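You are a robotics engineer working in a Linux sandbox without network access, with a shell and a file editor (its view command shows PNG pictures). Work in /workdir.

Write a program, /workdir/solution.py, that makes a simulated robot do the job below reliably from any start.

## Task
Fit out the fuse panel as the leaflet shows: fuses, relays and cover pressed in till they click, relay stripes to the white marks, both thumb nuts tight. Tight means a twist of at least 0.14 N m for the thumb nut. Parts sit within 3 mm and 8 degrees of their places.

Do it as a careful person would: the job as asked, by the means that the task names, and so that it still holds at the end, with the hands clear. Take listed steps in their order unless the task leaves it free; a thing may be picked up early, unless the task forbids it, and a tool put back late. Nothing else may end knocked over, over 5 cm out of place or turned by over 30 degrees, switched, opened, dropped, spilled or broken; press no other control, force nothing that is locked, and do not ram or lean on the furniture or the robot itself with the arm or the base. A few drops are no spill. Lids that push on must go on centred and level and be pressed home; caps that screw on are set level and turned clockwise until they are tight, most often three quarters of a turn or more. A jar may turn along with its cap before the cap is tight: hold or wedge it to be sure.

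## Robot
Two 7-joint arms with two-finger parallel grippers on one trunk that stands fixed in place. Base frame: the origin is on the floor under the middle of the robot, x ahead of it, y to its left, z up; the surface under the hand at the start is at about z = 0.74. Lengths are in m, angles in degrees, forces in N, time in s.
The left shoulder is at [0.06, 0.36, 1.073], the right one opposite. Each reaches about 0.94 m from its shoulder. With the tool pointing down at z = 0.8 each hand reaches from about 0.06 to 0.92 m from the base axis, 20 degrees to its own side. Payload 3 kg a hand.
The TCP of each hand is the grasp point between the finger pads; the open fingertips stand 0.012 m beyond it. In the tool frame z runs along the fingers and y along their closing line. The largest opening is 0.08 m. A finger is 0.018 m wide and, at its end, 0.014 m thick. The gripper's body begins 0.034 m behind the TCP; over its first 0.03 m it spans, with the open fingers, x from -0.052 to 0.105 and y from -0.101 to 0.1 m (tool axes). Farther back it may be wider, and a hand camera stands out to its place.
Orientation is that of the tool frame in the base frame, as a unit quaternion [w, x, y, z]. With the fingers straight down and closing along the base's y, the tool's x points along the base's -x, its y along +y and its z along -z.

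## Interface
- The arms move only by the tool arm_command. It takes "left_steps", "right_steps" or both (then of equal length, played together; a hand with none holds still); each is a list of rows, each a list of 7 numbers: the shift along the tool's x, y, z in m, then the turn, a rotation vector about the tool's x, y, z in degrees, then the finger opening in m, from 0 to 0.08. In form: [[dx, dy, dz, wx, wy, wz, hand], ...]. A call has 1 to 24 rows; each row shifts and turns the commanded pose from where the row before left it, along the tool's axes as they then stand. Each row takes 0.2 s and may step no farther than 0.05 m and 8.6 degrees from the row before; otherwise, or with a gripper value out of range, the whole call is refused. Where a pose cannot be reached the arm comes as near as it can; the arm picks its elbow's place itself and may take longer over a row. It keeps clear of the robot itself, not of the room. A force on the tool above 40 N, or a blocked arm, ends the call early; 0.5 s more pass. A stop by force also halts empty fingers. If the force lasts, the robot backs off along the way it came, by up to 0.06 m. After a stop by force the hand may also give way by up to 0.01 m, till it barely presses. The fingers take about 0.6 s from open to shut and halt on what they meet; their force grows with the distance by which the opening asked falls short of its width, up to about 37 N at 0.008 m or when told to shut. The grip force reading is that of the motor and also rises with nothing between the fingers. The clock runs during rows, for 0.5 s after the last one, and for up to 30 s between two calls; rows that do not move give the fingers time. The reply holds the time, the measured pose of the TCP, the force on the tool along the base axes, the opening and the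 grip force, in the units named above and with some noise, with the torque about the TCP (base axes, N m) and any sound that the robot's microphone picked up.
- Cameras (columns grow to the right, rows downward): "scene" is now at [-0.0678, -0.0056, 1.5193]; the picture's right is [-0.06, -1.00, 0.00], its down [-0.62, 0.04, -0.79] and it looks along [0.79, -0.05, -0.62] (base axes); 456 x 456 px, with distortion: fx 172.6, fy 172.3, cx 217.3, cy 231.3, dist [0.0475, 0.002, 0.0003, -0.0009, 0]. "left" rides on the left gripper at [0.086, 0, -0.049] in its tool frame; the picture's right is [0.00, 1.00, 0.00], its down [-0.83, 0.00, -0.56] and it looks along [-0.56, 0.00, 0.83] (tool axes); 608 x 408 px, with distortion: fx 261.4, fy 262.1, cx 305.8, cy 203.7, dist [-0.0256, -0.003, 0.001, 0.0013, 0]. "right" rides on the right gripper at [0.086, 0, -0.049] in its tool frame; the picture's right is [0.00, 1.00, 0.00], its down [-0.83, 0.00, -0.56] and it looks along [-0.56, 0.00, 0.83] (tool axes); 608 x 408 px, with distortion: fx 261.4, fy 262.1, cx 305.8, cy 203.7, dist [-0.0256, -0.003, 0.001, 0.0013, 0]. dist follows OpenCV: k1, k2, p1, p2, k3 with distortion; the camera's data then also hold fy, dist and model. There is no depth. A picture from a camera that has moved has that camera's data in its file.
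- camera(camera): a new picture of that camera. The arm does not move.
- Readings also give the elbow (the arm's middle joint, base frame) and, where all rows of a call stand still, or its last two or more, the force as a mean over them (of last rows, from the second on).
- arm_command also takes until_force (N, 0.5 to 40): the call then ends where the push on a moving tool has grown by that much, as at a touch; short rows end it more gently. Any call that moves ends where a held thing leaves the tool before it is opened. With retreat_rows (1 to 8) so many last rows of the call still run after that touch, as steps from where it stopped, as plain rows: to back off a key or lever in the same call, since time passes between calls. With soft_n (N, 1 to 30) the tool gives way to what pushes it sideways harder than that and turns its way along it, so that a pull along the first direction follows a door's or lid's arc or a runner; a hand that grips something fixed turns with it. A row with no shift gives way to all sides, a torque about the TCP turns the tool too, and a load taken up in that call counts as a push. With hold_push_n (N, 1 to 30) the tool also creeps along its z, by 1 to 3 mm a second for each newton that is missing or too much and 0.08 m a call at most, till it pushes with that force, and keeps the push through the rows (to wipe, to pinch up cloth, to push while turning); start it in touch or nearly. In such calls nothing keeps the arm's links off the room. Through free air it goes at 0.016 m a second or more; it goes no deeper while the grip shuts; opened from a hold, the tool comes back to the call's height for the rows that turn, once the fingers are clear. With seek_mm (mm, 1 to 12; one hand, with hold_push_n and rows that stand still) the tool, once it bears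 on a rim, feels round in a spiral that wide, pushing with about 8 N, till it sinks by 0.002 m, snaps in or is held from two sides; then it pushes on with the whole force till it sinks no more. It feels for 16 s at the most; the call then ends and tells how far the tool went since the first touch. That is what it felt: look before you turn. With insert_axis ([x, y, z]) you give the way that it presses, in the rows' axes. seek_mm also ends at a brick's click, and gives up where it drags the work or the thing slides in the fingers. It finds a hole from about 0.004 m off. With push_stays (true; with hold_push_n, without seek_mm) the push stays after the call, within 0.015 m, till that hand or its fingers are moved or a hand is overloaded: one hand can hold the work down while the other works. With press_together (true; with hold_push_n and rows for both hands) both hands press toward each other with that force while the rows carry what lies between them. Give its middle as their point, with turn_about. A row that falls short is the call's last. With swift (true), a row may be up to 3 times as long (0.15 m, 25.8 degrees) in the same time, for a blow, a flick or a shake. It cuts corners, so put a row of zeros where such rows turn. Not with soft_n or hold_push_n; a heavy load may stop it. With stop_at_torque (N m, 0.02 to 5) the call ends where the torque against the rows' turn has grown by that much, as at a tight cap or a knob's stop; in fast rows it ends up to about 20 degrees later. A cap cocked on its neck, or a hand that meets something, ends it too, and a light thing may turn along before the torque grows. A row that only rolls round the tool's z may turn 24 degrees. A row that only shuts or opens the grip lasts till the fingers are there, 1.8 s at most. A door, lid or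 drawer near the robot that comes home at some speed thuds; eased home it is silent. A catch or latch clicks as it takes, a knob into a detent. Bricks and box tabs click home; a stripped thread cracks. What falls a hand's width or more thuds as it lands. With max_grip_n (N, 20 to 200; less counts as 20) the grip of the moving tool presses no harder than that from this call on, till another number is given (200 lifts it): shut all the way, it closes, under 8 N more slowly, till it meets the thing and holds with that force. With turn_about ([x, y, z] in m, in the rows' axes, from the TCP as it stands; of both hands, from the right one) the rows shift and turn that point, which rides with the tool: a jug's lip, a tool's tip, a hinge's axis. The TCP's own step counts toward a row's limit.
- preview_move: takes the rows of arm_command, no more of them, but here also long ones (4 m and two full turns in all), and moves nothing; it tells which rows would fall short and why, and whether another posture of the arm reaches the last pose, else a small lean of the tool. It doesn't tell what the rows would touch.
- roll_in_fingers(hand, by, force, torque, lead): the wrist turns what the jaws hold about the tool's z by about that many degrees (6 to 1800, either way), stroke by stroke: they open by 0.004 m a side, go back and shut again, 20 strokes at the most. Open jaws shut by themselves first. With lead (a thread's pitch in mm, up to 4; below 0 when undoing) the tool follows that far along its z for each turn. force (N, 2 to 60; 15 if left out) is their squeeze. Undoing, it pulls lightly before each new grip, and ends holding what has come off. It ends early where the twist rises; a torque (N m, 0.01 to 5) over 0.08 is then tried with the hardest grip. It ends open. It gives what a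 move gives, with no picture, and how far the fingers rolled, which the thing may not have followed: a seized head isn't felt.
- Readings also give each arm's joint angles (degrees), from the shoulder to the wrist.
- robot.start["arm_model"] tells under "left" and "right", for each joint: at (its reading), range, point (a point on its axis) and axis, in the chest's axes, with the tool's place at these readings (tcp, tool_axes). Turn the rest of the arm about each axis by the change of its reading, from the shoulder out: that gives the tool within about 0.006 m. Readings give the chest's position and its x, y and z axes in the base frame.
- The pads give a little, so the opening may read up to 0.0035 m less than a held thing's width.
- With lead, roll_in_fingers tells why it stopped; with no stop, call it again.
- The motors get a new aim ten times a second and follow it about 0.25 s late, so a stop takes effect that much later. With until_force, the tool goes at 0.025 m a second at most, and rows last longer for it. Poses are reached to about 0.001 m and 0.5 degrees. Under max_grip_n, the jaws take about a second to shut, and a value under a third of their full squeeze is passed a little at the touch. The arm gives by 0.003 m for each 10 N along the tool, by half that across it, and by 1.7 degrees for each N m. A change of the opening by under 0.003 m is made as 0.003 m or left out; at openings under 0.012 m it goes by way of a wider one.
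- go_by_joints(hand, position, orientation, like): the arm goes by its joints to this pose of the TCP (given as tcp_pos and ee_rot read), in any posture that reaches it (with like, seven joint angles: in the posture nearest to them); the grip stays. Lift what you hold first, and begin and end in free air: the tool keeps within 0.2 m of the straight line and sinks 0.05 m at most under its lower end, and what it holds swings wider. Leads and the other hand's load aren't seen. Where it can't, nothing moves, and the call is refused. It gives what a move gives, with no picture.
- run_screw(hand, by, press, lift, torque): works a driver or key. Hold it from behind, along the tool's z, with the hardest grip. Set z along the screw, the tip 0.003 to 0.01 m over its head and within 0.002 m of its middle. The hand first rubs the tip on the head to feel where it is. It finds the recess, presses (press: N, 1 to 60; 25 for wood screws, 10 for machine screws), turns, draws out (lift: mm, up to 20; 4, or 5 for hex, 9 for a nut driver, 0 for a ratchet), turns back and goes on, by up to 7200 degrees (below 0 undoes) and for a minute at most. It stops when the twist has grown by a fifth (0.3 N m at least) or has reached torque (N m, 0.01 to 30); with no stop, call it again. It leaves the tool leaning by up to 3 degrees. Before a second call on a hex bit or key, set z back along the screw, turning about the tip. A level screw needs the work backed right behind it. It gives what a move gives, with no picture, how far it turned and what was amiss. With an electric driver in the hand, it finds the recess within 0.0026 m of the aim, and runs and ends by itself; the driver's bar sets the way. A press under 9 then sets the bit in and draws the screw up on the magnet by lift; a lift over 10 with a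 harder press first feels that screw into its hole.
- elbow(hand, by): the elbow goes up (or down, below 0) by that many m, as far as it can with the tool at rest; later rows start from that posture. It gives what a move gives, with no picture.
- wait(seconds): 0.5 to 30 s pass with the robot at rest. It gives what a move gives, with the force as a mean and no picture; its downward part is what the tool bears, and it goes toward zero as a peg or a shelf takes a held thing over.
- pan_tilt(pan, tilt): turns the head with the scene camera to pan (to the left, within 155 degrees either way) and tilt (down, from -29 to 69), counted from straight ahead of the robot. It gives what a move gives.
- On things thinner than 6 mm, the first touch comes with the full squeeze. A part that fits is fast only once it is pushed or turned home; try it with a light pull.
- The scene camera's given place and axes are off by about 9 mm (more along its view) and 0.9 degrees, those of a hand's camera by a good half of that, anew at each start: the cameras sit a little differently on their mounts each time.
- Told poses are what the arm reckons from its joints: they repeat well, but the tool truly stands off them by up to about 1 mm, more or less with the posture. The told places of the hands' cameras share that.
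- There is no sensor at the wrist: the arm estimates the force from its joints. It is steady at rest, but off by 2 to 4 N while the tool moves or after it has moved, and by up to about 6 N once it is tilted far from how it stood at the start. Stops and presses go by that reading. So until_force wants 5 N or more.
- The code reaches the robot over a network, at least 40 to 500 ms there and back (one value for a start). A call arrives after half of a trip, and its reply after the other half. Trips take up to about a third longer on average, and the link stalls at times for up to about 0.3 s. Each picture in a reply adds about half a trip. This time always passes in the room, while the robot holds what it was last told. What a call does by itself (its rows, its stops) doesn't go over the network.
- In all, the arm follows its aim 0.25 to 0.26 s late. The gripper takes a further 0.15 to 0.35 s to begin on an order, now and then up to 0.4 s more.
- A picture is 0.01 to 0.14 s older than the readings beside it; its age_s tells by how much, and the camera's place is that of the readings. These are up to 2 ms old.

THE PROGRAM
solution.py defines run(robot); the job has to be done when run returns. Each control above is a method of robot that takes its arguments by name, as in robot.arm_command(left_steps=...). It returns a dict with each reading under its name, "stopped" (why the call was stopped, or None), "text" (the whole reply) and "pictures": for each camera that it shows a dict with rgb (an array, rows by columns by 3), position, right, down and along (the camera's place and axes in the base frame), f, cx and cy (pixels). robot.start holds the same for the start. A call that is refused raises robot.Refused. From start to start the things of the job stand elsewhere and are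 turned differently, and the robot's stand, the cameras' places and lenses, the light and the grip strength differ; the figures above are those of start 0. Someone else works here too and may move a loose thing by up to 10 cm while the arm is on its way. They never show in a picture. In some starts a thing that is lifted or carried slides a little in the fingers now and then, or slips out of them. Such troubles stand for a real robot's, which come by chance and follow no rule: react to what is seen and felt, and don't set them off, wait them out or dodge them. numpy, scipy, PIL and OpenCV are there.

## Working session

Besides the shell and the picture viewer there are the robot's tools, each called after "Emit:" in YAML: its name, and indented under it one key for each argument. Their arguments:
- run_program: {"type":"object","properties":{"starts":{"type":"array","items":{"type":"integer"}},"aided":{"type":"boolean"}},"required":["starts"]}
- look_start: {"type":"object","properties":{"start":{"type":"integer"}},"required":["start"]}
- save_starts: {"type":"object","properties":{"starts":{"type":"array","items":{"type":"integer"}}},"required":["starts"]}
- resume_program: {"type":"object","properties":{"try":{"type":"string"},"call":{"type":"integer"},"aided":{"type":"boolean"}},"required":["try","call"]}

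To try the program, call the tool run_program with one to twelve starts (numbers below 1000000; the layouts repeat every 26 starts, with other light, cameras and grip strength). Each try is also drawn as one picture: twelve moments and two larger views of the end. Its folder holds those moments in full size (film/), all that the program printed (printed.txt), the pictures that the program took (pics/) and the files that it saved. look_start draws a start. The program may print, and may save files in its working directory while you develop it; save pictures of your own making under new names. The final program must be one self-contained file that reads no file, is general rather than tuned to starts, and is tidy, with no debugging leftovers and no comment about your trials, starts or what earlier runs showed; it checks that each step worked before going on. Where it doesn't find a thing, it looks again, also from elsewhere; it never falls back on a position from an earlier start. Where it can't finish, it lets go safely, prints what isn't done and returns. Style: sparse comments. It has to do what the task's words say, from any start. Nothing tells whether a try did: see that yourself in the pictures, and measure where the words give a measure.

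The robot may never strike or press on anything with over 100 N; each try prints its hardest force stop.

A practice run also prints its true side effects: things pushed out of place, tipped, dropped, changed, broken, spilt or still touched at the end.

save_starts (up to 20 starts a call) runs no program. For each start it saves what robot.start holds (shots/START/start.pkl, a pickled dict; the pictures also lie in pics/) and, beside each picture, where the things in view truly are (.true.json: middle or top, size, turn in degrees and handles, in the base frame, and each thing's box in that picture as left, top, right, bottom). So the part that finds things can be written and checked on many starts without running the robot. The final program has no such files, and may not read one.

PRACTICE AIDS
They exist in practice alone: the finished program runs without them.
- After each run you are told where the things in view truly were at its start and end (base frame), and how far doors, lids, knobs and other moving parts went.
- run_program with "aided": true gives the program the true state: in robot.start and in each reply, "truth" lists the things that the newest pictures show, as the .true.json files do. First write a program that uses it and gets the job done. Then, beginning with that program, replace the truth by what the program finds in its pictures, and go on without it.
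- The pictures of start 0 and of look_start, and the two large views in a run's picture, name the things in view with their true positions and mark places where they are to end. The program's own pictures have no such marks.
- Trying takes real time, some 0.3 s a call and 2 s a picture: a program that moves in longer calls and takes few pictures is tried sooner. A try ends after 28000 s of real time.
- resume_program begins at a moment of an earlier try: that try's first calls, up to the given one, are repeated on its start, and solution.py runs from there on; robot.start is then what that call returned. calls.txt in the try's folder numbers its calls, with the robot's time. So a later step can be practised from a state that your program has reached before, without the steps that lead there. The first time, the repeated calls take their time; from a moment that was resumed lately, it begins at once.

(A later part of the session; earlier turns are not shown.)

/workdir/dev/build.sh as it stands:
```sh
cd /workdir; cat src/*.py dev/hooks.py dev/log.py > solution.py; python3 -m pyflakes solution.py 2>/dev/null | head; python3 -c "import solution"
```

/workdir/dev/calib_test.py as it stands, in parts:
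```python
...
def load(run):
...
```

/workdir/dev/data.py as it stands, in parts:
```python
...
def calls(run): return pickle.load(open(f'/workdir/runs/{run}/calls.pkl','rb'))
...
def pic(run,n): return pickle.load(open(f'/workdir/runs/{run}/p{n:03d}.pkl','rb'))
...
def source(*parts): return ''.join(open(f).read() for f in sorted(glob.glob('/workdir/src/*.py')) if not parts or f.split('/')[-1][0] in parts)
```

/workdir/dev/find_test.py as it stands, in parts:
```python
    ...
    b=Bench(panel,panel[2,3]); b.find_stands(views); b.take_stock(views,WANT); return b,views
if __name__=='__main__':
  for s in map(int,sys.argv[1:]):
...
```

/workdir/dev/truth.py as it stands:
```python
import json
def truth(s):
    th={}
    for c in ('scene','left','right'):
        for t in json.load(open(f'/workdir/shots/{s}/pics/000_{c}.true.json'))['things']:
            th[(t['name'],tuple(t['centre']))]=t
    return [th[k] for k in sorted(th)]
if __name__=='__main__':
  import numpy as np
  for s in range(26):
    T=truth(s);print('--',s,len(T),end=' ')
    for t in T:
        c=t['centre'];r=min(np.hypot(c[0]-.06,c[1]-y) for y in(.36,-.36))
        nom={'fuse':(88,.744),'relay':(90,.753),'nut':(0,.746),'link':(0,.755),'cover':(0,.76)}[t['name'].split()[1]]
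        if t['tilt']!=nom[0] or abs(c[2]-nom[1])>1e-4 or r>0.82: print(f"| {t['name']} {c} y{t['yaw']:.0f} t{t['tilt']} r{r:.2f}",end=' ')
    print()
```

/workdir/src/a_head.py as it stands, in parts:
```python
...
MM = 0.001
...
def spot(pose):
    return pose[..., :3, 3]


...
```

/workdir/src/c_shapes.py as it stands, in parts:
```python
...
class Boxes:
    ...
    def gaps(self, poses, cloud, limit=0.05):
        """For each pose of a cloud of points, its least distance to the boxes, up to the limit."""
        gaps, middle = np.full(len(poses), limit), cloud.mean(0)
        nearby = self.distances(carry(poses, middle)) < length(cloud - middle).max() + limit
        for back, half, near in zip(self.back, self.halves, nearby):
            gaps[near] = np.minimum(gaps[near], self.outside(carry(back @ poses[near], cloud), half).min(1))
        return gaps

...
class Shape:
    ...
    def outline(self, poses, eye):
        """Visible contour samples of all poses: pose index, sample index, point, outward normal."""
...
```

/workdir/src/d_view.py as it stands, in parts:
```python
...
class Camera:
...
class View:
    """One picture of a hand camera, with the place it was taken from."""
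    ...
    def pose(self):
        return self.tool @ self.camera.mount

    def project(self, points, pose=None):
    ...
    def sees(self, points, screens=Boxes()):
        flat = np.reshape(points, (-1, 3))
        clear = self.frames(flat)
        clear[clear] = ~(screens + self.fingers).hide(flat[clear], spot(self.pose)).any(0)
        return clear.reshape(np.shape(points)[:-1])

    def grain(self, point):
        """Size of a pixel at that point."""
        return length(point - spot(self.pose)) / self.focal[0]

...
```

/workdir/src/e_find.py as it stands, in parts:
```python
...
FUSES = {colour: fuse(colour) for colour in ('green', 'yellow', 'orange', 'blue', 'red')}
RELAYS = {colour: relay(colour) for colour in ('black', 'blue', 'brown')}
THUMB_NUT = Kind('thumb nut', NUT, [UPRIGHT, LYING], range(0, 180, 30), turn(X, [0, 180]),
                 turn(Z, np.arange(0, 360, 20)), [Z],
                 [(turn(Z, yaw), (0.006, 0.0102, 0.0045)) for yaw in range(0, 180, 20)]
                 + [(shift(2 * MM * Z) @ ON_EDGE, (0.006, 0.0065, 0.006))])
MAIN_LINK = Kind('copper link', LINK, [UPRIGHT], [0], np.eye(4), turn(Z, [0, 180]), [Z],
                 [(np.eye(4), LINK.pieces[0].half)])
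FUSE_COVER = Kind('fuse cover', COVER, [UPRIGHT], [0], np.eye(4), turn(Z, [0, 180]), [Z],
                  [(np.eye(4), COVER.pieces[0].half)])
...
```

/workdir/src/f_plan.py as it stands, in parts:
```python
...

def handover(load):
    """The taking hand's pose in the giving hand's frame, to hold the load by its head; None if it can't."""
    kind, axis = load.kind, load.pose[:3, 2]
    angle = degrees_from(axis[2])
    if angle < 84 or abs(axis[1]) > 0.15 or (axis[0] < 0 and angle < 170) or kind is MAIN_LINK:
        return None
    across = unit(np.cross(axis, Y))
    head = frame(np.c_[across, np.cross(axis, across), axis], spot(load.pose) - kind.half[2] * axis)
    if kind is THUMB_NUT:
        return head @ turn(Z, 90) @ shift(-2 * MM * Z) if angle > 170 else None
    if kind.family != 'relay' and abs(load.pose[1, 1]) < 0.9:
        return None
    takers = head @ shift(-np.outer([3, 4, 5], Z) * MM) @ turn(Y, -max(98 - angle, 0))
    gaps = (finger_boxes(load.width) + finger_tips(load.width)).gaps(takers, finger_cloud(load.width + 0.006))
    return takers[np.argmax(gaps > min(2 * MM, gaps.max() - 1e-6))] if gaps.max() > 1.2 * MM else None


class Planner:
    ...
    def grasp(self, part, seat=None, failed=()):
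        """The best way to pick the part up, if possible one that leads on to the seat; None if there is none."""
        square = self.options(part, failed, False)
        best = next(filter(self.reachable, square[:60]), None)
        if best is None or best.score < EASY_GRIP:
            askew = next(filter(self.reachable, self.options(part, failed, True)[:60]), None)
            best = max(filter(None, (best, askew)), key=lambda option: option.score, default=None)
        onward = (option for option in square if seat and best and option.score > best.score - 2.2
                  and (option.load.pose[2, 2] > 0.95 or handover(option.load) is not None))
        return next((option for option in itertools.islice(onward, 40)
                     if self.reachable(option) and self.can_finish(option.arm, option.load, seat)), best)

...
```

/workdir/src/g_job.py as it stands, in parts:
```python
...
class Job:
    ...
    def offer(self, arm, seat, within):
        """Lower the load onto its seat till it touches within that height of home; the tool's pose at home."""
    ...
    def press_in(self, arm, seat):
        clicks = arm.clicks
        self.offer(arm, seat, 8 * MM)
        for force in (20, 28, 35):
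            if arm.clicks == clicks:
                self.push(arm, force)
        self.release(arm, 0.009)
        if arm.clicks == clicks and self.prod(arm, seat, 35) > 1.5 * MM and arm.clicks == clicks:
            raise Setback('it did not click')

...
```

```bash
cd /workdir; cat dev/hooks.py dev/log.py dev/pm.py; ls dev
```

```text
def _hooks(log):
    import functools, sys
    g = globals(); log.views = []; log.events = []
    def fmt(v):
        if isinstance(v, Part):
            p = v.pose; return f"<{v.kind.name} m{v.merit:.2f} {np.round(spot(p)*1e3,1).tolist()} z{np.round(p[:3,2],2).tolist()} x{np.round(p[:3,0],2).tolist()} w{v.width*1e3:.1f}>"
        if isinstance(v, Grasp): return f"G(s{v.score:.1f} {v.arm.side} {fmt(v.tool)} open{v.opening*1e3:.0f} {fmt(v.load)})"
        if isinstance(v, Arm): return v.side
        if isinstance(v, (Seat, Kind)): return v.name
        if isinstance(v, np.ndarray) and v.shape == (4, 4): return f"T({np.round(spot(v)*1e3,1).tolist()} yaw{heading(-v[:3,0]):.0f} tilt{degrees_from(-v[2,2]):.0f})"
        if isinstance(v, np.ndarray) and v.size == 3: return str(np.round(v*1e3,2).tolist())
        if isinstance(v, (float, np.floating)): return f'{v:.4f}'
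        if isinstance(v, (bool, np.bool_, int, str, type(None))): return str(v)
        return ''
    def wrap(owner, name, enter=False):
        f = owner[name] if isinstance(owner, dict) else owner.__dict__[name]
        static = isinstance(f, staticmethod); f = f.__func__ if static else f
        def w(*a, **k):
            args = ' '.join(filter(None, map(fmt, a)))
            if enter: log.note('>>', name, args)
            n = log.n; t = _time.process_time()
            try: r = f(*a, **k)
            except Setback as e:
                if not hasattr(e, 'seen'):
                    e.seen = 1; log.note('!! SETBACK in', name, args, ':', e); log.events.append(f"{log.job.todo[0].name if log.job.todo else ''}@{len(log.calls)} {name}: {e}")
                raise
            if not enter or r is not None: log.note('<<', name, '' if enter else args, '=', fmt(r))
            if name in ('find_held', 'follow') and r is not None: log.views.append((name, a[0].n, a[0].pose, a[0].opening, r.kind.name, a[0].tool @ r.pose if name == 'find_held' else r.pose, r.merit, a[1].pose))
            if name == 'inspect' and r is not None:
                for v in log.last[-2:]: log.views.append((name, v.n, v.pose, v.opening, r.kind.name, r.pose, r.merit, a[1].pose))
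            if name in ('survey', 'fit'): dump()
            if name == 'survey': log.note('   stock', *[fmt(p) + '\n' for p in log.job.bench.loose])
            if name == 'lay_down': log.events.append('lay')
            if name == 'survey' and log.job.surveys > 1: log.events.append('survey')
            return r
        if isinstance(owner, dict): owner[name] = w
        else: setattr(owner, name, staticmethod(w) if static else w)
    def dump():
        j = log.job; b = j.bench
        log.states.append(dict(call=len(log.calls), panel=b.panel, stands=(b.stands.poses, b.stands.halves), leaflet=(b.leaflet.poses, b.leaflet.halves), loose=[(p.kind.name, p.pose, p.merit) for p in b.loose], todo=len(j.todo), mounts={a.side: (a.camera.told, a.camera.mount, a.camera.tint) for a in j.arms}))
        _pickle.dump((log.states, log.views), open('dev.pkl', 'wb'))
    log.states = []; log.last = []; log.dump = dump
    for n in 'survey inspect pick lay_down hand_over offer press_in lay_link start_thread screw_on fit put_aside stand_down prod'.split(): wrap(Job, n, True)
    for n in ('find_held', 'follow', 'panel_offset', 'calibrate'): wrap(g, n)
    wrap(Bench, 'identify') if 0 else None
    wrap(Job, 'push')
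    grasp = Planner.grasp
    def grasp2(s, part, seat=None, failed=None):
        r = grasp(s, part, seat, failed or ())
        if failed is not None: log.note('   grasp', fmt(r))
        return r
    Planner.grasp = grasp2
    look = Arm.look
    def look2(s):
        v = look(s); v.n = log.n - 1; log.last = log.last[-2:] + [v]; return v
    Arm.look = look2
    init = Job.__init__
    def init2(s, robot): log.job = s; init(s, robot)
    Job.__init__ = init2
    def finish():
        j = log.job; dump(); print('EV', '; '.join(log.events)[:900])
        if j.bench.panel is not None:
            a = j.arms[1]
            for d, yaw, pitch in ((0.2, 0, 0), (0.2, 110, -15)):
                j.bring(a, aimed(a, carry(j.bench.panel, [.03, -.03, .04]), d + .03, yaw, pitch)); a.grip(.08); a.look()
            j.park(a)
    log.finish = finish


# ---- development logging (never part of the final program)
import pickle as _pickle, time as _time, traceback as _tb
class _Logged:
    def __init__(s, robot):
        s._r = robot; s.start = robot.start; s.Refused = robot.Refused; s.calls = []; s.n = 0; s.t = 0
        s.f = open('trace.txt', 'w'); s.t0 = _time.time()
        _pickle.dump(robot.start, open('start.pkl', 'wb'))
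    def note(s, *a):
        print(f'[{len(s.calls)}]', *a, file=s.f, flush=True)
    def __getattr__(s, name):
        def call(**k):
            try:
                r = getattr(s._r, name)(**k)
            except s.Refused as e:
                s.note('REFUSED', name, str(e)[:300]); raise
            rec = {a: b for a, b in r.items() if a != 'pictures'}
            rec['call'] = name; rec['args'] = k
            if name == 'camera':
                p = dict(r['pictures'][k['camera']]); p.pop('rgb'); rec['picture'] = p; rec['n'] = s.n
                _pickle.dump(r['pictures'][k['camera']], open(f'p{s.n:03d}.pkl', 'wb'))
                s.calls.append(rec); s.note('  picture', s.n, k['camera']); s.n += 1
            else:
                h = k.get('hand') or ('left' if 'left_steps' in k else 'right')
                txt = ' | '.join(l for l in r['text'].split('\n') if not l.startswith(('left_', 'right_', 'chest', 'head', 'time_s', 'left joints', 'right joints', 'stops so far')))
                rows = k.get(h + '_steps', [])
                opt = {a: b for a, b in k.items() if not a.endswith('_steps') and a not in ('hand', 'position', 'orientation', 'like')}
                s.calls.append(rec)
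                s.note(' ', name[:6], h[0], len(rows), rows[-1][6] if rows else '', opt or '', 't', r.get('time_s'), r.get(h + '_tcp_pos'), 'F', r.get(h + '_force'), 'Mz', r.get(h + '_moment', [0] * 3)[2], 'w', r.get(h + '_grip_width'),
                       'q', [round(v) for v in r.get(h + '_joint angles', [])], ('like ' + str([round(v) for v in k['like']])) if 'like' in k else '', txt.replace('the commanded pose now lies on the row','').replace('the force on the tool changed by as much as was asked','FORCE')[:200])
            return r
        return call
_run = run
def run(robot):
    global _LOG
    _LOG = _Logged(robot)
    try:
        _hooks(_LOG) if '_hooks' in globals() else None
        _run(_LOG)
        _LOG.finish() if '_hooks' in globals() else None
    except Exception:
        _LOG.note(_tb.format_exc()); print(_tb.format_exc()[-900:]); _LOG.dump() if '_hooks' in globals() else None
    finally:
        _LOG.note('real', round(_time.time() - _LOG.t0), 'cpu', round(_time.process_time()))
        _pickle.dump(_LOG.calls, open('calls.pkl', 'wb')); _LOG.f.close()
import sys,cv2,numpy as np,pickle
out,cols,scale,run=sys.argv[1],int(sys.argv[2]),float(sys.argv[3]),sys.argv[4]
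ims=[]
for n in sys.argv[5:]:
    r=run
    if ':' in n: r,n=n.split(':')
    im=pickle.load(open(f'/workdir/runs/{r}/p{int(n):03d}.pkl','rb'))['rgb'][...,::-1]
    if im.shape[1]>500: im=im[::-1,::-1]
    im=cv2.resize(im.copy(),None,fx=scale,fy=scale,interpolation=cv2.INTER_CUBIC if scale>=1 else cv2.INTER_AREA)
    cv2.putText(im,n,(3,14),0,0.5,(255,0,255),1); ims.append(im)
h=max(i.shape[0] for i in ims);w=max(i.shape[1] for i in ims)
ims=[cv2.copyMakeBorder(i,0,h-i.shape[0],0,w-i.shape[1],0) for i in ims]
while len(ims)%cols: ims.append(np.zeros_like(ims[0]))
cv2.imwrite(out,np.vstack([np.hstack(ims[i:i+cols]) for i in range(0,len(ims),cols)]))
ba.py
bench.py
build.sh
calib_test.py
data.py
find_test.py
geo.py
geo2.py
hooks.py
log.py
mont.py
old.py
ortho0.py
plan_test.py
pm.py
t_survey.py
truth.py
x1.py
x2.py
x3.py
x4.py
x5.py
x6.py
x_lib.py
```

Emit:
run_program:
  starts: [0]

```text
start 0: the program ran to its end; ended at 602 s after 350 calls; force stops 0; side effects: none; picture: runs/015_start0/film.png
truly, at the start (base frame, m): copper link middle [0.556, -0.226, 0.755], turned 7.0 degrees; green fuse middle [0.492, 0.102, 0.744], turned -103.0 degrees; yellow fuse middle [0.795, 0.011, 0.749], turned -16.0 degrees; orange fuse middle [0.525, 0.2, 0.744], turned -134.0 degrees; yellow fuse middle [0.45, -0.047, 0.744], turned -106.0 degrees; blue fuse middle [0.464, 0.201, 0.744], turned 6.0 degrees; green fuse middle [0.53, -0.112, 0.744], turned 139.0 degrees; red fuse middle [0.491, 0.023, 0.744], turned 84.0 degrees; yellow fuse middle [0.552, 0.069, 0.744], turned 139.0 degrees; black relay middle [0.796, -0.27, 0.753], turned -111.0 degrees; blue relay middle [0.814, -0.154, 0.753], turned 15.0 degrees; black relay middle [0.674,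 -0.44, 0.753], turned 157.0 degrees; brown relay middle [0.879, -0.38, 0.753], turned -90.0 degrees; thumb nut middle [0.533, -0.365, 0.746], turned -87.0 degrees; thumb nut middle [0.768, -0.4, 0.746], turned 92.0 degrees; fuse cover middle [0.668, 0.388, 0.76], turned -3.0 degrees
truly, at the end (base frame, m): copper link middle [0.556, -0.226, 0.755], turned 7.0 degrees; green fuse middle [0.492, 0.102, 0.744], turned -103.0 degrees; yellow fuse middle [0.795, 0.011, 0.749], turned -16.0 degrees; orange fuse middle [0.525, 0.2, 0.744], turned -134.0 degrees; yellow fuse middle [0.45, -0.047, 0.744], turned -106.0 degrees; blue fuse middle [0.464, 0.201, 0.744], turned 6.0 degrees; green fuse middle [0.53, -0.112, 0.744], turned 139.0 degrees; red fuse middle [0.491, 0.023, 0.744], turned 84.0 degrees; yellow fuse middle [0.552, 0.069, 0.744], turned 139.0 degrees; black relay middle [0.796, -0.27, 0.753], turned -111.0 degrees; blue relay middle [0.441, -0.141, 0.753], turned 179.0 degrees; black relay middle [0.708, 0.053, 0.778], turned -90.0 degrees; brown relay middle [0.879, -0.38, 0.753], turned -90.0 degrees; thumb nut middle [0.533, -0.365, 0.746], turned -87.0 degrees; thumb nut middle [0.768, -0.4, 0.746], turned 92.0 degrees; fuse cover middle [0.668, 0.388, 0.76], turned -3.0 degrees
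Not done: blue relay 2, black relay 3, brown relay 4, green fuse 1, yellow fuse 2, orange fuse 3, yellow fuse 4, blue fuse 5, green fuse 6, red fuse 7, yellow fuse 8, main link, thumb nut 1, thumb nut 2, fuse cover
EV blue relay 2@99 pick: it has moved; lay; lay; lay; lay; lay; lay; lay; lay; lay
```

```bash
cd /workdir; grep -E '>>|<<|!!|grasp|real' runs/015_start0/trace.txt | cut -c1-260 | head -80
```

```text
[0] >> survey 
[42] << calibrate T([635.0, -30.0, 740.0] yaw-180 tilt180) = T([629.9, -24.2, 739.2] yaw180 tilt180)
[42] >> fit black relay 1
[42] >> inspect <black relay m1.15 [678.3, -442.6, 752.6] z[-0.93, 0.37, -0.01] x[0.02, 0.01, -1.0] w0.0>
[48] << inspect  = <black relay m1.02 [679.1, -443.0, 753.4] z[-0.92, 0.4, -0.01] x[0.01, -0.02, -1.0] w0.0>
[48] >> pick <black relay m1.02 [679.1, -443.0, 753.4] z[-0.92, 0.4, -0.01] x[0.01, -0.02, -1.0] w0.0> black relay 1
[48]    grasp G(s3.6 right T([671.3, -439.4, 763.6] yaw-24 tilt1) open40 <black relay m0.00 [-8.5, 0.0, 10.3] z[1.0, -0.0, -0.0] x[0.0, -0.0, 1.0] w26.0>)
[52] << follow <black relay m1.02 [679.1, -443.0, 753.4] z[-0.92, 0.4, -0.01] x[0.01, -0.02, -1.0] w0.0> = <black relay m1.05 [679.7, -443.0, 753.4] z[-0.92, 0.4, -0.01] x[0.0, -0.01, -1.0] w0.0>
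[57] << pick  = right
[57] >> hand_over right
[60] << find_held <black relay m0.00 [-8.2, 0.0, 9.6] z[1.0, -0.0, -0.0] x[0.0, -0.0, 1.0] w26.4> = <black relay m0.42 [-5.8, 0.0, 8.5] z[1.0, 0.0, -0.02] x[0.02, -0.0, 1.0] w26.4>
[70] << find_held <black relay m0.00 [2.4, 0.0, 16.9] z[0.12, -0.0, 0.99] x[0.99, 0.0, -0.12] w26.1> = <black relay m0.82 [4.9, 0.3, 14.2] z[0.13, -0.0, 0.99] x[0.99, 0.0, -0.13] w26.1>
[70] << hand_over  = left
[70] >> press_in left black relay 1
[70] >> offer left black relay 1 0.0080
[74] << find_held <black relay m0.82 [4.9, 0.3, 14.2] z[0.13, -0.0, 0.99] x[0.99, 0.0, -0.13] w26.1> = <black relay m0.52 [5.8, 0.3, 13.7] z[0.14, -0.0, 0.99] x[0.99, 0.01, -0.14] w26.1>
[74] << panel_offset T([629.9, -24.2, 739.2] yaw180 tilt180) = [-0.99, 0.63, -0.13]
[81] << find_held <black relay m0.52 [5.8, 0.3, 13.7] z[0.14, -0.0, 0.99] x[0.99, 0.01, -0.14] w26.1> = <black relay m0.48 [5.5, 0.3, 14.5] z[0.23, 0.0, 0.97] x[0.97, 0.0, -0.23] w26.1>
[81] << panel_offset T([629.9, -24.2, 739.2] yaw180 tilt180) = [-1.15, 0.51, -0.09]
[83] << offer  = T([705.9, 51.8, 798.5] yaw-90 tilt13)
[84] << push left 20 = 0.8005
[85] << push left 28 = 0.7980
[87] << fit  = True
[87] >> fit blue relay 2
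[87] >> inspect <blue relay m0.95 [808.9, -156.1, 753.8] z[0.97, 0.25, -0.01] x[-0.01, -0.01, -1.0] w0.0>
[95] << inspect  = <blue relay m0.78 [810.3, -156.2, 753.7] z[0.97, 0.21, 0.07] x[0.08, -0.05, -1.0] w0.0>
[95] >> pick <blue relay m0.78 [810.3, -156.2, 753.7] z[0.97, 0.21, 0.07] x[0.08, -0.05, -1.0] w0.0> blue relay 2
[95]    grasp G(s3.6 right T([809.7, -155.8, 761.4] yaw12 tilt5) open40 <blue relay m0.00 [-0.0, 0.0, 7.8] z[-1.0, 0.0, 0.0] x[0.0, -0.0, 1.0] w26.0>)
[99] << follow <blue relay m0.78 [810.3, -156.2, 753.7] z[0.97, 0.21, 0.07] x[0.08, -0.05, -1.0] w0.0> = None
[99] !! SETBACK in pick <blue relay m0.78 [810.3, -156.2, 753.7] z[0.97, 0.21, 0.07] x[0.08, -0.05, -1.0] w0.0> blue relay 2 : it has moved
[99] >> stand_down 
[100] >> fit blue relay 2
[100] >> inspect <blue relay m0.78 [810.3, -156.2, 753.7] z[0.97, 0.21, 0.07] x[0.08, -0.05, -1.0] w0.0>
[113] << inspect  = <blue relay m0.97 [822.0, -75.7, 754.5] z[0.95, 0.3, -0.01] x[-0.01, -0.01, -1.0] w0.0>
[113] >> pick <blue relay m0.97 [822.0, -75.7, 754.5] z[0.95, 0.3, -0.01] x[-0.01, -0.01, -1.0] w0.0> blue relay 2
[113]    grasp G(s3.3 right T([820.7, -76.1, 764.5] yaw18 tilt10) open40 <blue relay m0.00 [0.4, 0.0, 10.1] z[-0.98, 0.0, 0.18] x[0.18, -0.0, 0.98] w26.0>)
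[117] << follow <blue relay m0.97 [822.0, -75.7, 754.5] z[0.95, 0.3, -0.01] x[-0.01, -0.01, -1.0] w0.0> = <blue relay m0.95 [821.1, -74.6, 754.5] z[0.95, 0.3, -0.01] x[-0.01, -0.01, -1.0] w0.0>
[122] << pick  = right
[122] >> lay_down right
[127] << lay_down  = <blue relay m0.50 [439.0, -139.6, 754.1] z[-1.0, 0.0, -0.01] x[0.01, 0.0, -1.0] w0.0>
[127] << fit  = False
[127] >> fit blue relay 2
[127] >> inspect <blue relay m0.50 [439.0, -139.6, 754.1] z[-1.0, 0.0, -0.01] x[0.01, 0.0, -1.0] w0.0>
[134] << inspect  = <blue relay m0.77 [436.9, -140.8, 754.2] z[-1.0, 0.05, -0.08] x[0.08, 0.03, -1.0] w0.0>
[134] >> pick <blue relay m0.77 [436.9, -140.8, 754.2] z[-1.0, 0.05, -0.08] x[0.08, 0.03, -1.0] w0.0> blue relay 2
[134]    grasp G(s3.6 right T([431.9, -141.0, 768.2] yaw-3 tilt2) open40 <blue relay m0.00 [-5.0, 0.0, 13.9] z[1.0, -0.0, 0.08] x[-0.08, 0.0, 1.0] w26.0>)
[138] << follow <blue relay m0.77 [436.9, -140.8, 754.2] z[-1.0, 0.05, -0.08] x[0.08, 0.03, -1.0] w0.0> = <blue relay m0.94 [437.5, -139.6, 754.2] z[-1.0, 0.01, -0.08] x[0.08, 0.02, -1.0] w0.0>
[143] << pick  = right
[143] >> hand_over right
[147] << find_held <blue relay m0.00 [-6.0, 0.0, 14.3] z[1.0, -0.0, 0.08] x[-0.08, 0.0, 1.0] w26.1> = <blue relay m0.54 [-2.4, -0.3, 13.5] z[1.0, -0.0, -0.02] x[0.02, -0.0, 1.0] w26.1>
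[147] << hand_over  = right
[147] >> lay_down right
[154] << lay_down  = <blue relay m0.50 [443.5, -139.9, 755.1] z[-1.0, -0.01, 0.02] x[-0.02, -0.0, -1.0] w0.0>
[154] << fit  = False
[154] >> fit blue relay 2
[154] >> inspect <blue relay m0.50 [443.5, -139.9, 755.1] z[-1.0, -0.01, 0.02] x[-0.02, -0.0, -1.0] w0.0>
[161] << inspect  = <blue relay m0.81 [444.9, -141.0, 754.6] z[-1.0, -0.01, 0.08] x[-0.08, 0.02, -1.0] w0.0>
[161] >> pick <blue relay m0.81 [444.9, -141.0, 754.6] z[-1.0, -0.01, 0.08] x[-0.08, 0.02, -1.0] w0.0> blue relay 2
[161]    grasp G(s3.6 right T([439.9, -141.3, 765.5] yaw1 tilt1) open40 <blue relay m0.00 [-5.0, 0.0, 11.0] z[1.0, -0.0, -0.08] x[0.08, 0.0, 1.0] w26.0>)
[165] << follow <blue relay m0.81 [444.9, -141.0, 754.6] z[-1.0, -0.01, 0.08] x[-0.08, 0.02, -1.0] w0.0> = <blue relay m0.88 [444.6, -139.6, 754.6] z[-1.0, -0.01, 0.07] x[-0.07, 0.01, -1.0] w0.0>
[170] << pick  = right
[170] >> hand_over right
[174] << find_held <blue relay m0.00 [-5.3, 0.0, 11.2] z[1.0, -0.0, -0.08] x[0.08, 0.0, 1.0] w26.4> = <blue relay m0.49 [-4.2, -0.1, 10.5] z[1.0, -0.0, -0.01] x[0.01, -0.0, 1.0] w26.4>
[174] << hand_over  = right
[174] >> lay_down right
[181] << lay_down  = <blue relay m0.50 [444.7, -140.1, 755.1] z[-1.0, -0.0, 0.02] x[-0.02, -0.01, -1.0] w0.0>
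[181] << fit  = False
[181] >> fit blue relay 2
[181] >> inspect <blue relay m0.50 [444.7, -140.1, 755.1] z[-1.0, -0.0, 0.02] x[-0.02, -0.01, -1.0] w0.0>
[188] << inspect  = <blue relay m0.80 [445.8, -141.7, 754.3] z[-1.0, -0.01, 0.09] x[-0.09, 0.02, -1.0] w0.0>
[188] >> pick <blue relay m0.80 [445.8, -141.7, 754.3] z[-1.0, -0.01, 0.09] x[-0.09, 0.02, -1.0] w0.0> blue relay 2
[188]    grasp G(s3.6 right T([440.8, -141.9, 765.4] yaw1 tilt1) open40 <blue relay m0.00 [-5.0, 0.0, 11.0] z[1.0, 0.0, -0.09] x[0.09, 0.0, 1.0] w26.0>)
[192] << follow <blue relay m0.80 [445.8, -141.7, 754.3] z[-1.0, -0.01, 0.09] x[-0.09, 0.02, -1.0] w0.0> = <blue relay m0.86 [445.9, -140.3, 754.4] z[-1.0, -0.0, 0.09] x[-0.09, 0.01, -1.0] w0.0>
[197] << pick  = right
[197] >> hand_over right
[201] << find_held <blue relay m0.00 [-5.5, 0.0, 10.3] z[1.0, 0.0, -0.09] x[0.09, 0.0, 1.0] w26.4> = <blue relay m0.52 [-4.3, -0.1, 10.2] z[1.0, -0.0, -0.02] x[0.02, -0.0, 1.0] w26.4>
[201] << hand_over  = right
[201] >> lay_down right
[208] << lay_down  = <blue relay m0.50 [444.9, -140.6, 755.3] z[-1.0, -0.0, -0.01] x[0.01, 0.0, -1.0] w0.0>
[208] << fit  = False
```

```bash
cd /workdir; cat dev/bench.py dev/data.py | head -120; python3 -c "
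import json;d=json.load(open('shots/0/pics/000_left.true.json')) if __import__('os').path.exists('shots/0/pics/000_left.true.json') else None;print(str(d)[:900])"; ls shots/0 shots/0/* | head -30; sed -n '/^\[57\]/,/^\[87\]/p' runs/015_start0/trace.txt | cut -c1-230
```

```text
from find_test import *
exec(source('b','f'))
class R:
    def __init__(s,run): s.start=start(run)
def bench(s):
    d=pickle.load(open(f'/workdir/tmp/bench{s}.pkl','rb')); b=Bench(d[0],d[0][2,3]); b.stands=Boxes(d[1],d[2]); b.leaflet=Boxes(d[3],d[4]); K={k.name:k for k in WANT}
    b.loose=[Part(K[n],P,m) for n,P,m in d[5]]
    r=R(f'013_start{s}'); st=dict(r.start); arms=[Arm(r,h,st) for h in('left','right')]
    return b,Planner(b,arms),arms
def wire(im,v,boxes,proj,col):
    for c in boxes.corners():
        u=proj(c)
        for i in range(8):
            for k in(1,2,4):
                if not i&k: cv2.line(im,tuple(np.round(u[i]).astype(int)),tuple(np.round(u[i|k]).astype(int)),col,1)
def ortho(views,c,half,z,res,boxes=None,screens=Boxes(),rank=0):
    v=best_views(views,np.r_[c[:2],z],screens,6); v=v[min(rank,len(v)-1)]
    xs=c[0]-span(half,res); ys=c[1]-span(half,res); P=grid(xs,ys,[z]).reshape(len(xs),len(ys),3)
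    im=(v.sample(v.rgb,P)/v.white()*220).clip(0,255).astype('u1')[...,::-1].copy(); e=spot(v.pose)
    def proj(p):
        q=e+(p-e)*((z-e[2])/(p[:,2:]-e[2])); return np.c_[(ys[0]-q[:,1])/res,(xs[0]-q[:,0])/res]
    for bx,col in boxes or []: wire(im,v,bx,proj,col)
    return im
import pickle,glob,sys,numpy as np,cv2,time
sys.path.insert(0,'/workdir/dev')
from truth import truth
np.set_printoptions(suppress=True,precision=2,linewidth=200)
def calls(run): return pickle.load(open(f'/workdir/runs/{run}/calls.pkl','rb'))
def start(run): return pickle.load(open(f'/workdir/runs/{run}/start.pkl','rb'))
def pic(run,n): return pickle.load(open(f'/workdir/runs/{run}/p{n:03d}.pkl','rb'))
def alltruth(run):
    th={}
    for c in calls(run):
        for t in c.get('truth',[]): th[(t['name'],tuple(t['centre']))]=t
    return [th[k] for k in sorted(th)]
def source(*parts): return ''.join(open(f).read() for f in sorted(glob.glob('/workdir/src/*.py')) if not parts or f.split('/')[-1][0] in parts)
{'time_s': 0.0, 'things': [{'name': 'copper link', 'centre': [0.556, -0.226, 0.755], 'size': [0.02, 0.076, 0.003], 'yaw': 7.0, 'tilt': 0, 'foot_top_z': [0.754, 0.757], 'box': [-10, 85, 30, 111]}, {'name': 'green fuse', 'centre': [0.492, 0.102, 0.744], 'size': [0.009, 0.029, 0.034], 'yaw': -103.0, 'tilt': 88, 'foot_top_z': [0.739, 0.749], 'box': [254, 7, 293, 46]}, {'name': 'yellow fuse', 'centre': [0.795, 0.011, 0.749], 'size': [0.009, 0.029, 0.034], 'yaw': -16.0, 'tilt': 100, 'foot_top_z': [0.74, 0.758], 'box': [219, 242, 242, 257]}, {'name': 'orange fuse', 'centre': [0.525, 0.2, 0.744], 'size': [0.009, 0.029, 0.034], 'yaw': -134.0, 'tilt': 88, 'foot_top_z': [0.739, 0.749], 'box': [348, 42, 388, 86]}, {'name': 'yellow fuse', 'centre': [0.45, -0.047, 0.744], 'size': [0.009, 0.029, 0.034], 'yaw':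 -106.0, 'tilt': 88, 'foot_top_z': [0.739, 0.749], 'box': [100, -14, 135, 1]}, {'name': 'blue 
shots/0/start.pkl

shots/0:
pics
start.pkl

shots/0/pics:
000_left.json
000_left.png
000_left.true.json
000_right.json
000_right.png
000_right.true.json
000_scene.json
000_scene.png
000_scene.true.json
[57]   arm_co r 2 0.0  t 106.0 [0.671, -0.4398, 0.8179] F [1.2, -1.2, -1.2] Mz -0.02 w 0.0254 q [-3, 33, -5, 112, 2, 35, 15]  
[57] << pick  = right
[57] >> hand_over right
[58]   go_by_ r 0   t 110.5 [0.4795, -0.0, 0.8698] F [0.5, 0.7, -0.1] Mz -0.01 w 0.0254 q [26, 18, 10, 132, 88, 32, -134] like [27, 18, 9, 132, 88, 33, -134] 
[59]   arm_co r 1 0.0  t 111.5 [0.48, -0.0, 0.8701] F [0.8, 0.8, -0.1] Mz -0.02 w 0.0254 q [26, 18, 10, 132, 88, 32, -134]  
[60]   picture 15 right
[60] << find_held <black relay m0.00 [-8.2, 0.0, 9.6] z[1.0, -0.0, -0.0] x[0.0, -0.0, 1.0] w26.4> = <black relay m0.42 [-5.8, 0.0, 8.5] z[1.0, 0.0, -0.02] x[0.02, -0.0, 1.0] w26.4>
[61]   arm_co l 1 0.044399999999999995  t 113.6 [0.4199, 0.42, 1.0197] F [-0.5, -1.1, 0.6] Mz -0.31 w 0.0439 q [-5, -29, -4, 156, -3, 54, -7]  
[62]   go_by_ l 0   t 117.6 [0.4802, 0.078, 0.9222] F [-1.2, -2.1, -1.7] Mz -0.19 w 0.0439 q [18, 7, 6, 141, 85, 47, -138] like [19, 6, 4, 141, 85, 47, -138] 
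[63]   arm_co l 2 0.044399999999999995  t 118.8 [0.4803, 0.0374, 0.8901] F [0.6, -1.5, 1.9] Mz -0.36 w 0.0439 q [20, 14, 8, 137, 92, 43, -141]  
[64]   arm_co l 5 0.044399999999999995 {'until_force': 8} t 120.6 [0.4799, 0.0222, 0.8799] F [-0.1, -2.3, 0.4] Mz -0.25 w 0.0439 q [21, 16, 9, 135, 94, 42, -142]  
[65]   arm_co l 1 0.0 {'max_grip_n': 200} t 122.5 [0.4796, 0.0222, 0.88] F [-1.8, -2.2, 0.8] Mz -0.26 w 0.0251 q [21, 16, 9, 135, 94, 42, -142]  
[66]   arm_co r 1 0.0424  t 123.9 [0.4803, 0.0001, 0.8698] F [1.3, 0.7, -0.1] Mz 0.14 w 0.0422 q [26, 18, 10, 132, 88, 32, -134]  
[67]   arm_co r 3 0.0424  t 125.3 [0.4798, -0.0566, 0.9261] F [2.6, 0.7, -0.3] Mz 0.2 w 0.0422 q [22, 6, 7, 140, 78, 38, -127]  
[68]   go_by_ r 0   t 129.1 [0.4197, -0.4209, 1.0197] F [1.4, 0.8, -0.3] Mz 0.25 w 0.0422 q [-5, -29, -4, 156, -3, 53, -8] like [-5, -29, -4, 155, -2, 54, -7] 
[69]   arm_co l 1 0.0  t 130.1 [0.4799, 0.0222, 0.88] F [-0.3, -1.4, 0.4] Mz -0.32 w 0.0251 q [21, 16, 9, 135, 94, 42, -142]  
[70]   picture 16 left
[70] << find_held <black relay m0.00 [2.4, 0.0, 16.9] z[0.12, -0.0, 0.99] x[0.99, 0.0, -0.12] w26.1> = <black relay m0.82 [4.9, 0.3, 14.2] z[0.13, -0.0, 0.99] x[0.99, 0.0, -0.13] w26.1>
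[70] << hand_over  = left
[70] >> press_in left black relay 1
[70] >> offer left black relay 1 0.0080
[71]   go_by_ l 0   t 133.8 [0.7072, 0.0499, 0.8798] F [0.7, -1.2, 1.2] Mz -0.17 w 0.0251 q [20, 41, 5, 88, 5, 48, -69] like [21, 41, 4, 89, 6, 48, -70] 
[72]   arm_co l 2 0.0  t 135.0 [0.7072, 0.0502, 0.8223] F [1.0, 0.5, 1.0] Mz -0.02 w 0.0251 q [20, 46, 5, 88, 4, 42, -69]  
[73]   arm_co l 1 0.0  t 136.0 [0.707, 0.0508, 0.8219] F [1.1, 0.7, 0.6] Mz -0.01 w 0.0251 q [20, 46, 5, 88, 4, 42, -69]  
[74]   picture 17 left
[74] << find_held <black relay m0.82 [4.9, 0.3, 14.2] z[0.13, -0.0, 0.99] x[0.99, 0.0, -0.13] w26.1> = <black relay m0.52 [5.8, 0.3, 13.7] z[0.14, -0.0, 0.99] x[0.99, 0.01, -0.14] w26.1>
[74] << panel_offset T([629.9, -24.2, 739.2] yaw180 tilt180) = [-0.99, 0.63, -0.13]
[75]   arm_co l 2 0.0  t 137.6 [0.7061, 0.0498, 0.8118] F [0.9, -0.8, 0.9] Mz -0.09 w 0.0251 q [20, 47, 5, 88, 4, 41, -69]  
[76]   arm_co l 2 0.0  t 138.8 [0.7059, 0.0505, 0.811] F [2.1, -1.3, 1.4] Mz -0.09 w 0.0251 q [20, 48, 6, 88, 5, 42, -70]  
[77]   arm_co l 2 0.0  t 140.0 [0.7057, 0.0495, 0.8119] F [1.6, -1.5, 0.7] Mz -0.09 w 0.0251 q [20, 47, 6, 88, 5, 42, -70]  
[78]   arm_co l 6 0.0 {'until_force': 7} t 141.4 [0.7066, 0.0502, 0.8072] F [3.0, -1.0, -0.9] Mz -0.18 w 0.0251 q [20, 48, 6, 88, 5, 41, -70]  stopped in row 3 (left hand): FORCE; 's line, as far along as the tool got
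[79]   arm_co l 1 0.0  t 142.5 [0.7064, 0.0502, 0.8227] F [0.4, -1.2, 0.7] Mz -0.16 w 0.0251 q [20, 46, 6, 88, 5, 43, -70]  
[80]   arm_co l 1 0.0  t 143.6 [0.7065, 0.0501, 0.8231] F [0.3, -1.3, 0.9] Mz -0.15 w 0.0251 q [20, 46, 6, 88, 5, 43, -70]  
[81]   picture 18 left
[81] << find_held <black relay m0.52 [5.8, 0.3, 13.7] z[0.14, -0.0, 0.99] x[0.99, 0.01, -0.14] w26.1> = <black relay m0.48 [5.5, 0.3, 14.5] z[0.23, 0.0, 0.97] x[0.97, 0.0, -0.23] w26.1>
[81] << panel_offset T([629.9, -24.2, 739.2] yaw180 tilt180) = [-1.15, 0.51, -0.09]
[82]   arm_co l 2 0.0  t 145.2 [0.7056, 0.052, 0.8125] F [0.5, -1.4, 0.2] Mz -0.17 w 0.0251 q [16, 47, 10, 90, 8, 39, -74]  
[83]   arm_co l 6 0.0 {'until_force': 7} t 146.9 [0.7064, 0.0525, 0.8063] F [2.1, 1.8, -2.2] Mz -0.24 w 0.0251 q [16, 48, 10, 90, 8, 38, -74]  stopped in row 4 (left hand): FORCE; 's line, as far along as the tool got
[83] << offer  = T([705.9, 51.8, 798.5] yaw-90 tilt13)
[84]   arm_co l 10 0.0 {'until_force': 20} t 149.8 [0.7076, 0.0526, 0.8005] F [4.3, 0.8, -3.2] Mz -0.28 w 0.0251 q [16, 48, 10, 90, 8, 38, -74]  stopped in row 10 (left hand): FORCE; 's line, as far along as the tool got
[84] << push left 20 = 0.8005
[85]   arm_co l 12 0.0 {'until_force': 28} t 152.8 [0.7078, 0.0518, 0.798] F [4.4, -1.2, -0.6] Mz -0.22 w 0.0251 q [16, 49, 10, 89, 8, 37, -74]  heard: snap | stopped in row 11 (left hand): FORCE; 's line, as far along as the tool
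[85] << push left 28 = 0.7980
[86]   arm_co l 1 0.0351  t 154.1 [0.7055, 0.051, 0.798] F [1.5, -1.4, -1.0] Mz -0.31 w 0.035 q [15, 48, 10, 90, 8, 37, -74]  
[87]   arm_co l 2 0.0351  t 155.3 [0.7055, 0.0512, 0.8477] F [0.7, -0.5, 0.2] Mz -0.28 w 0.035 q [15, 43, 10, 91, 8, 41, -73]  
```

```bash
cd /workdir; cat > dev/ov.py <<'E'
"""ov.py run n... : overlay fitted contours on logged views"""
from data import *
exec(source('a','b','c','d','e'))
KINDS={k.name:k for k in [*FUSES.values(),*RELAYS.values(),THUMB_NUT,MAIN_LINK,FUSE_COVER]}
def load(run): return pickle.load(open(f'/workdir/runs/{run}/dev.pkl','rb'))
class Cam: pass
def view(run,n,states=None):
    states=states or load(run)[0]; c=[c for c in calls(run) if c.get('n')==n][0]; side=c['args']['camera']
    cam=Camera.__new__(Camera); cam.told,cam.mount,cam.tint=states[-1]['mounts'][side]
    v=View(pic(run,n),cam,c[side+'_grip_width']); v.call=c; return v
def tile(v,kind,poses,size=330,half=None,text=''):
    c=v.project(spot(poses[0])); half=half or (np.linalg.norm(kind.shape.corners,axis=1).max()+.006)/v.grain(spot(poses[0])); s=size/2/half
    M=np.array([[-s,0,size/2+s*c[0]],[0,-s,size/2+s*c[1]]])
    im=cv2.warpAffine((v.rgb[...,::-1]**.75*255).astype('u1'),M,(size,size),flags=cv2.INTER_CUBIC)
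    for P,col in zip(poses,[(0,0,255),(0,255,0),(255,255,0)]):
        k,e,p,nn=kind.shape.outline(P[None],spot(v.pose)); p=p[v.sees(p)]
        for u in v.project(p)@M[:,:2].T+M[:,2]: cv2.circle(im,tuple(np.round(u*16).astype(int)),20,col,-1,cv2.LINE_AA,4)
    cv2.putText(im,text,(3,14),0,.45,(255,0,255),1); return im
def sheet(ims,cols=4,out='/workdir/tmp/o.png'):
    while len(ims)%cols: ims.append(np.zeros_like(ims[0]))
    cv2.imwrite(out,np.vstack([np.hstack(ims[i:i+cols]) for i in range(0,len(ims),cols)]))
if __name__=='__main__':
    ims=[]; run=sys.argv[1]
    for a in sys.argv[2:]:
        if ':' in a: run,a=a.split(':')
        states,views=load(run)
        for name,n,cp,op,kn,P,m,prior in views:
            if n==int(a):
                v=view(run,n,states); ims.append(tile(v,KINDS[kn],[P],text=f'{n} {name} {m:.2f}'))
    sheet(ims,min(4,len(ims)))
E
cd dev; python3 ov.py 015_start0 12 13 14 15 16 17 18 19 20 21
```

```text
Traceback (most recent call last):
  File "/workdir/dev/ov.py", line 29, in <module>
    v=view(run,n,states); ims.append(tile(v,KINDS[kn],[P],text=f'{n} {name} {m:.2f}'))
  File "/workdir/dev/ov.py", line 10, in view
    v=View(pic(run,n),cam,c[side+'_grip_width']); v.call=c; return v
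                          ~^^^^^^^^^^^^^^^^^^^^
KeyError: 'right_grip_width'
```

View /workdir/tmp/o.png

```text
The path /workdir/tmp/o.png does not exist. Please provide a valid path.
```

```bash
cd /workdir/dev; python3 - <<'E'
import re
s=open('ov.py').read()
s=s.replace("c=[c for c in calls(run) if c.get('n')==n][0]; side=c['args']['camera']","cs=calls(run); i=[i for i,c in enumerate(cs) if c.get('n')==n][0]; c=dict(cs[i-1]); c.update(cs[i]); side=c['args']['camera']")
open('ov.py','w').write(s)
E
python3 ov.py 015_start0 12 13 14 15 16 17 18 19 20 21
```

```text
(no output)
```

View /workdir/tmp/o.png

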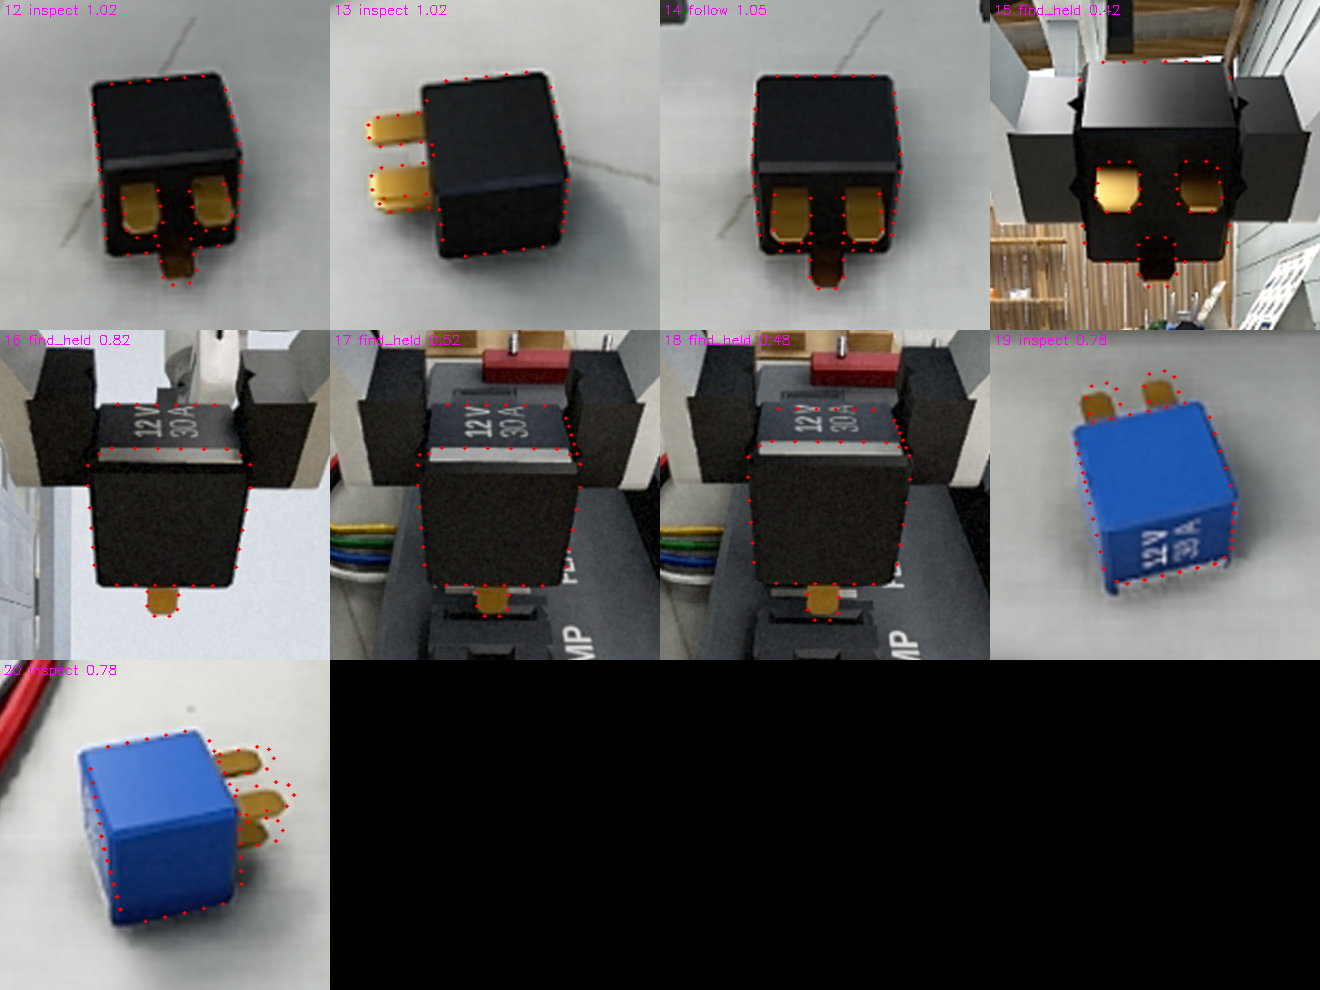

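```bash
cd /workdir; tail -1 runs/015_start0/trace.txt; python3 - <<'E'
s=open('src/f_plan.py').read()
s=s.replace('''def handover(load):
    """The taking hand's pose in the giving hand's frame, to hold the load by its head; None if it can't."""''','''def handover(load, margin=0.0):
    """The taking hand's pose in the giving hand's frame, to hold the load by its head; None if it can't."""''')
s=s.replace('''gaps.max() - 1e-6))] if gaps.max() > 1.2 * MM else None''','''gaps.max() - 1e-6))] if gaps.max() > 1.2 * MM + margin else None''')
s=s.replace('''                  and (option.load.pose[2, 2] > 0.95 or handover(option.load) is not None))''','''                  and (option.load.pose[2, 2] > 0.95 or handover(option.load, 2 * MM) is not None))''')
open('src/f_plan.py','w').write(s)
s=open('src/g_job.py').read()
s=s.replace("self.offer(arm, seat, 8 * MM)","self.offer(arm, seat, 9 * MM)")
open('src/g_job.py','w').write(s)
E
sh dev/build.sh
```

```text
[335] real 557 cpu 64
```

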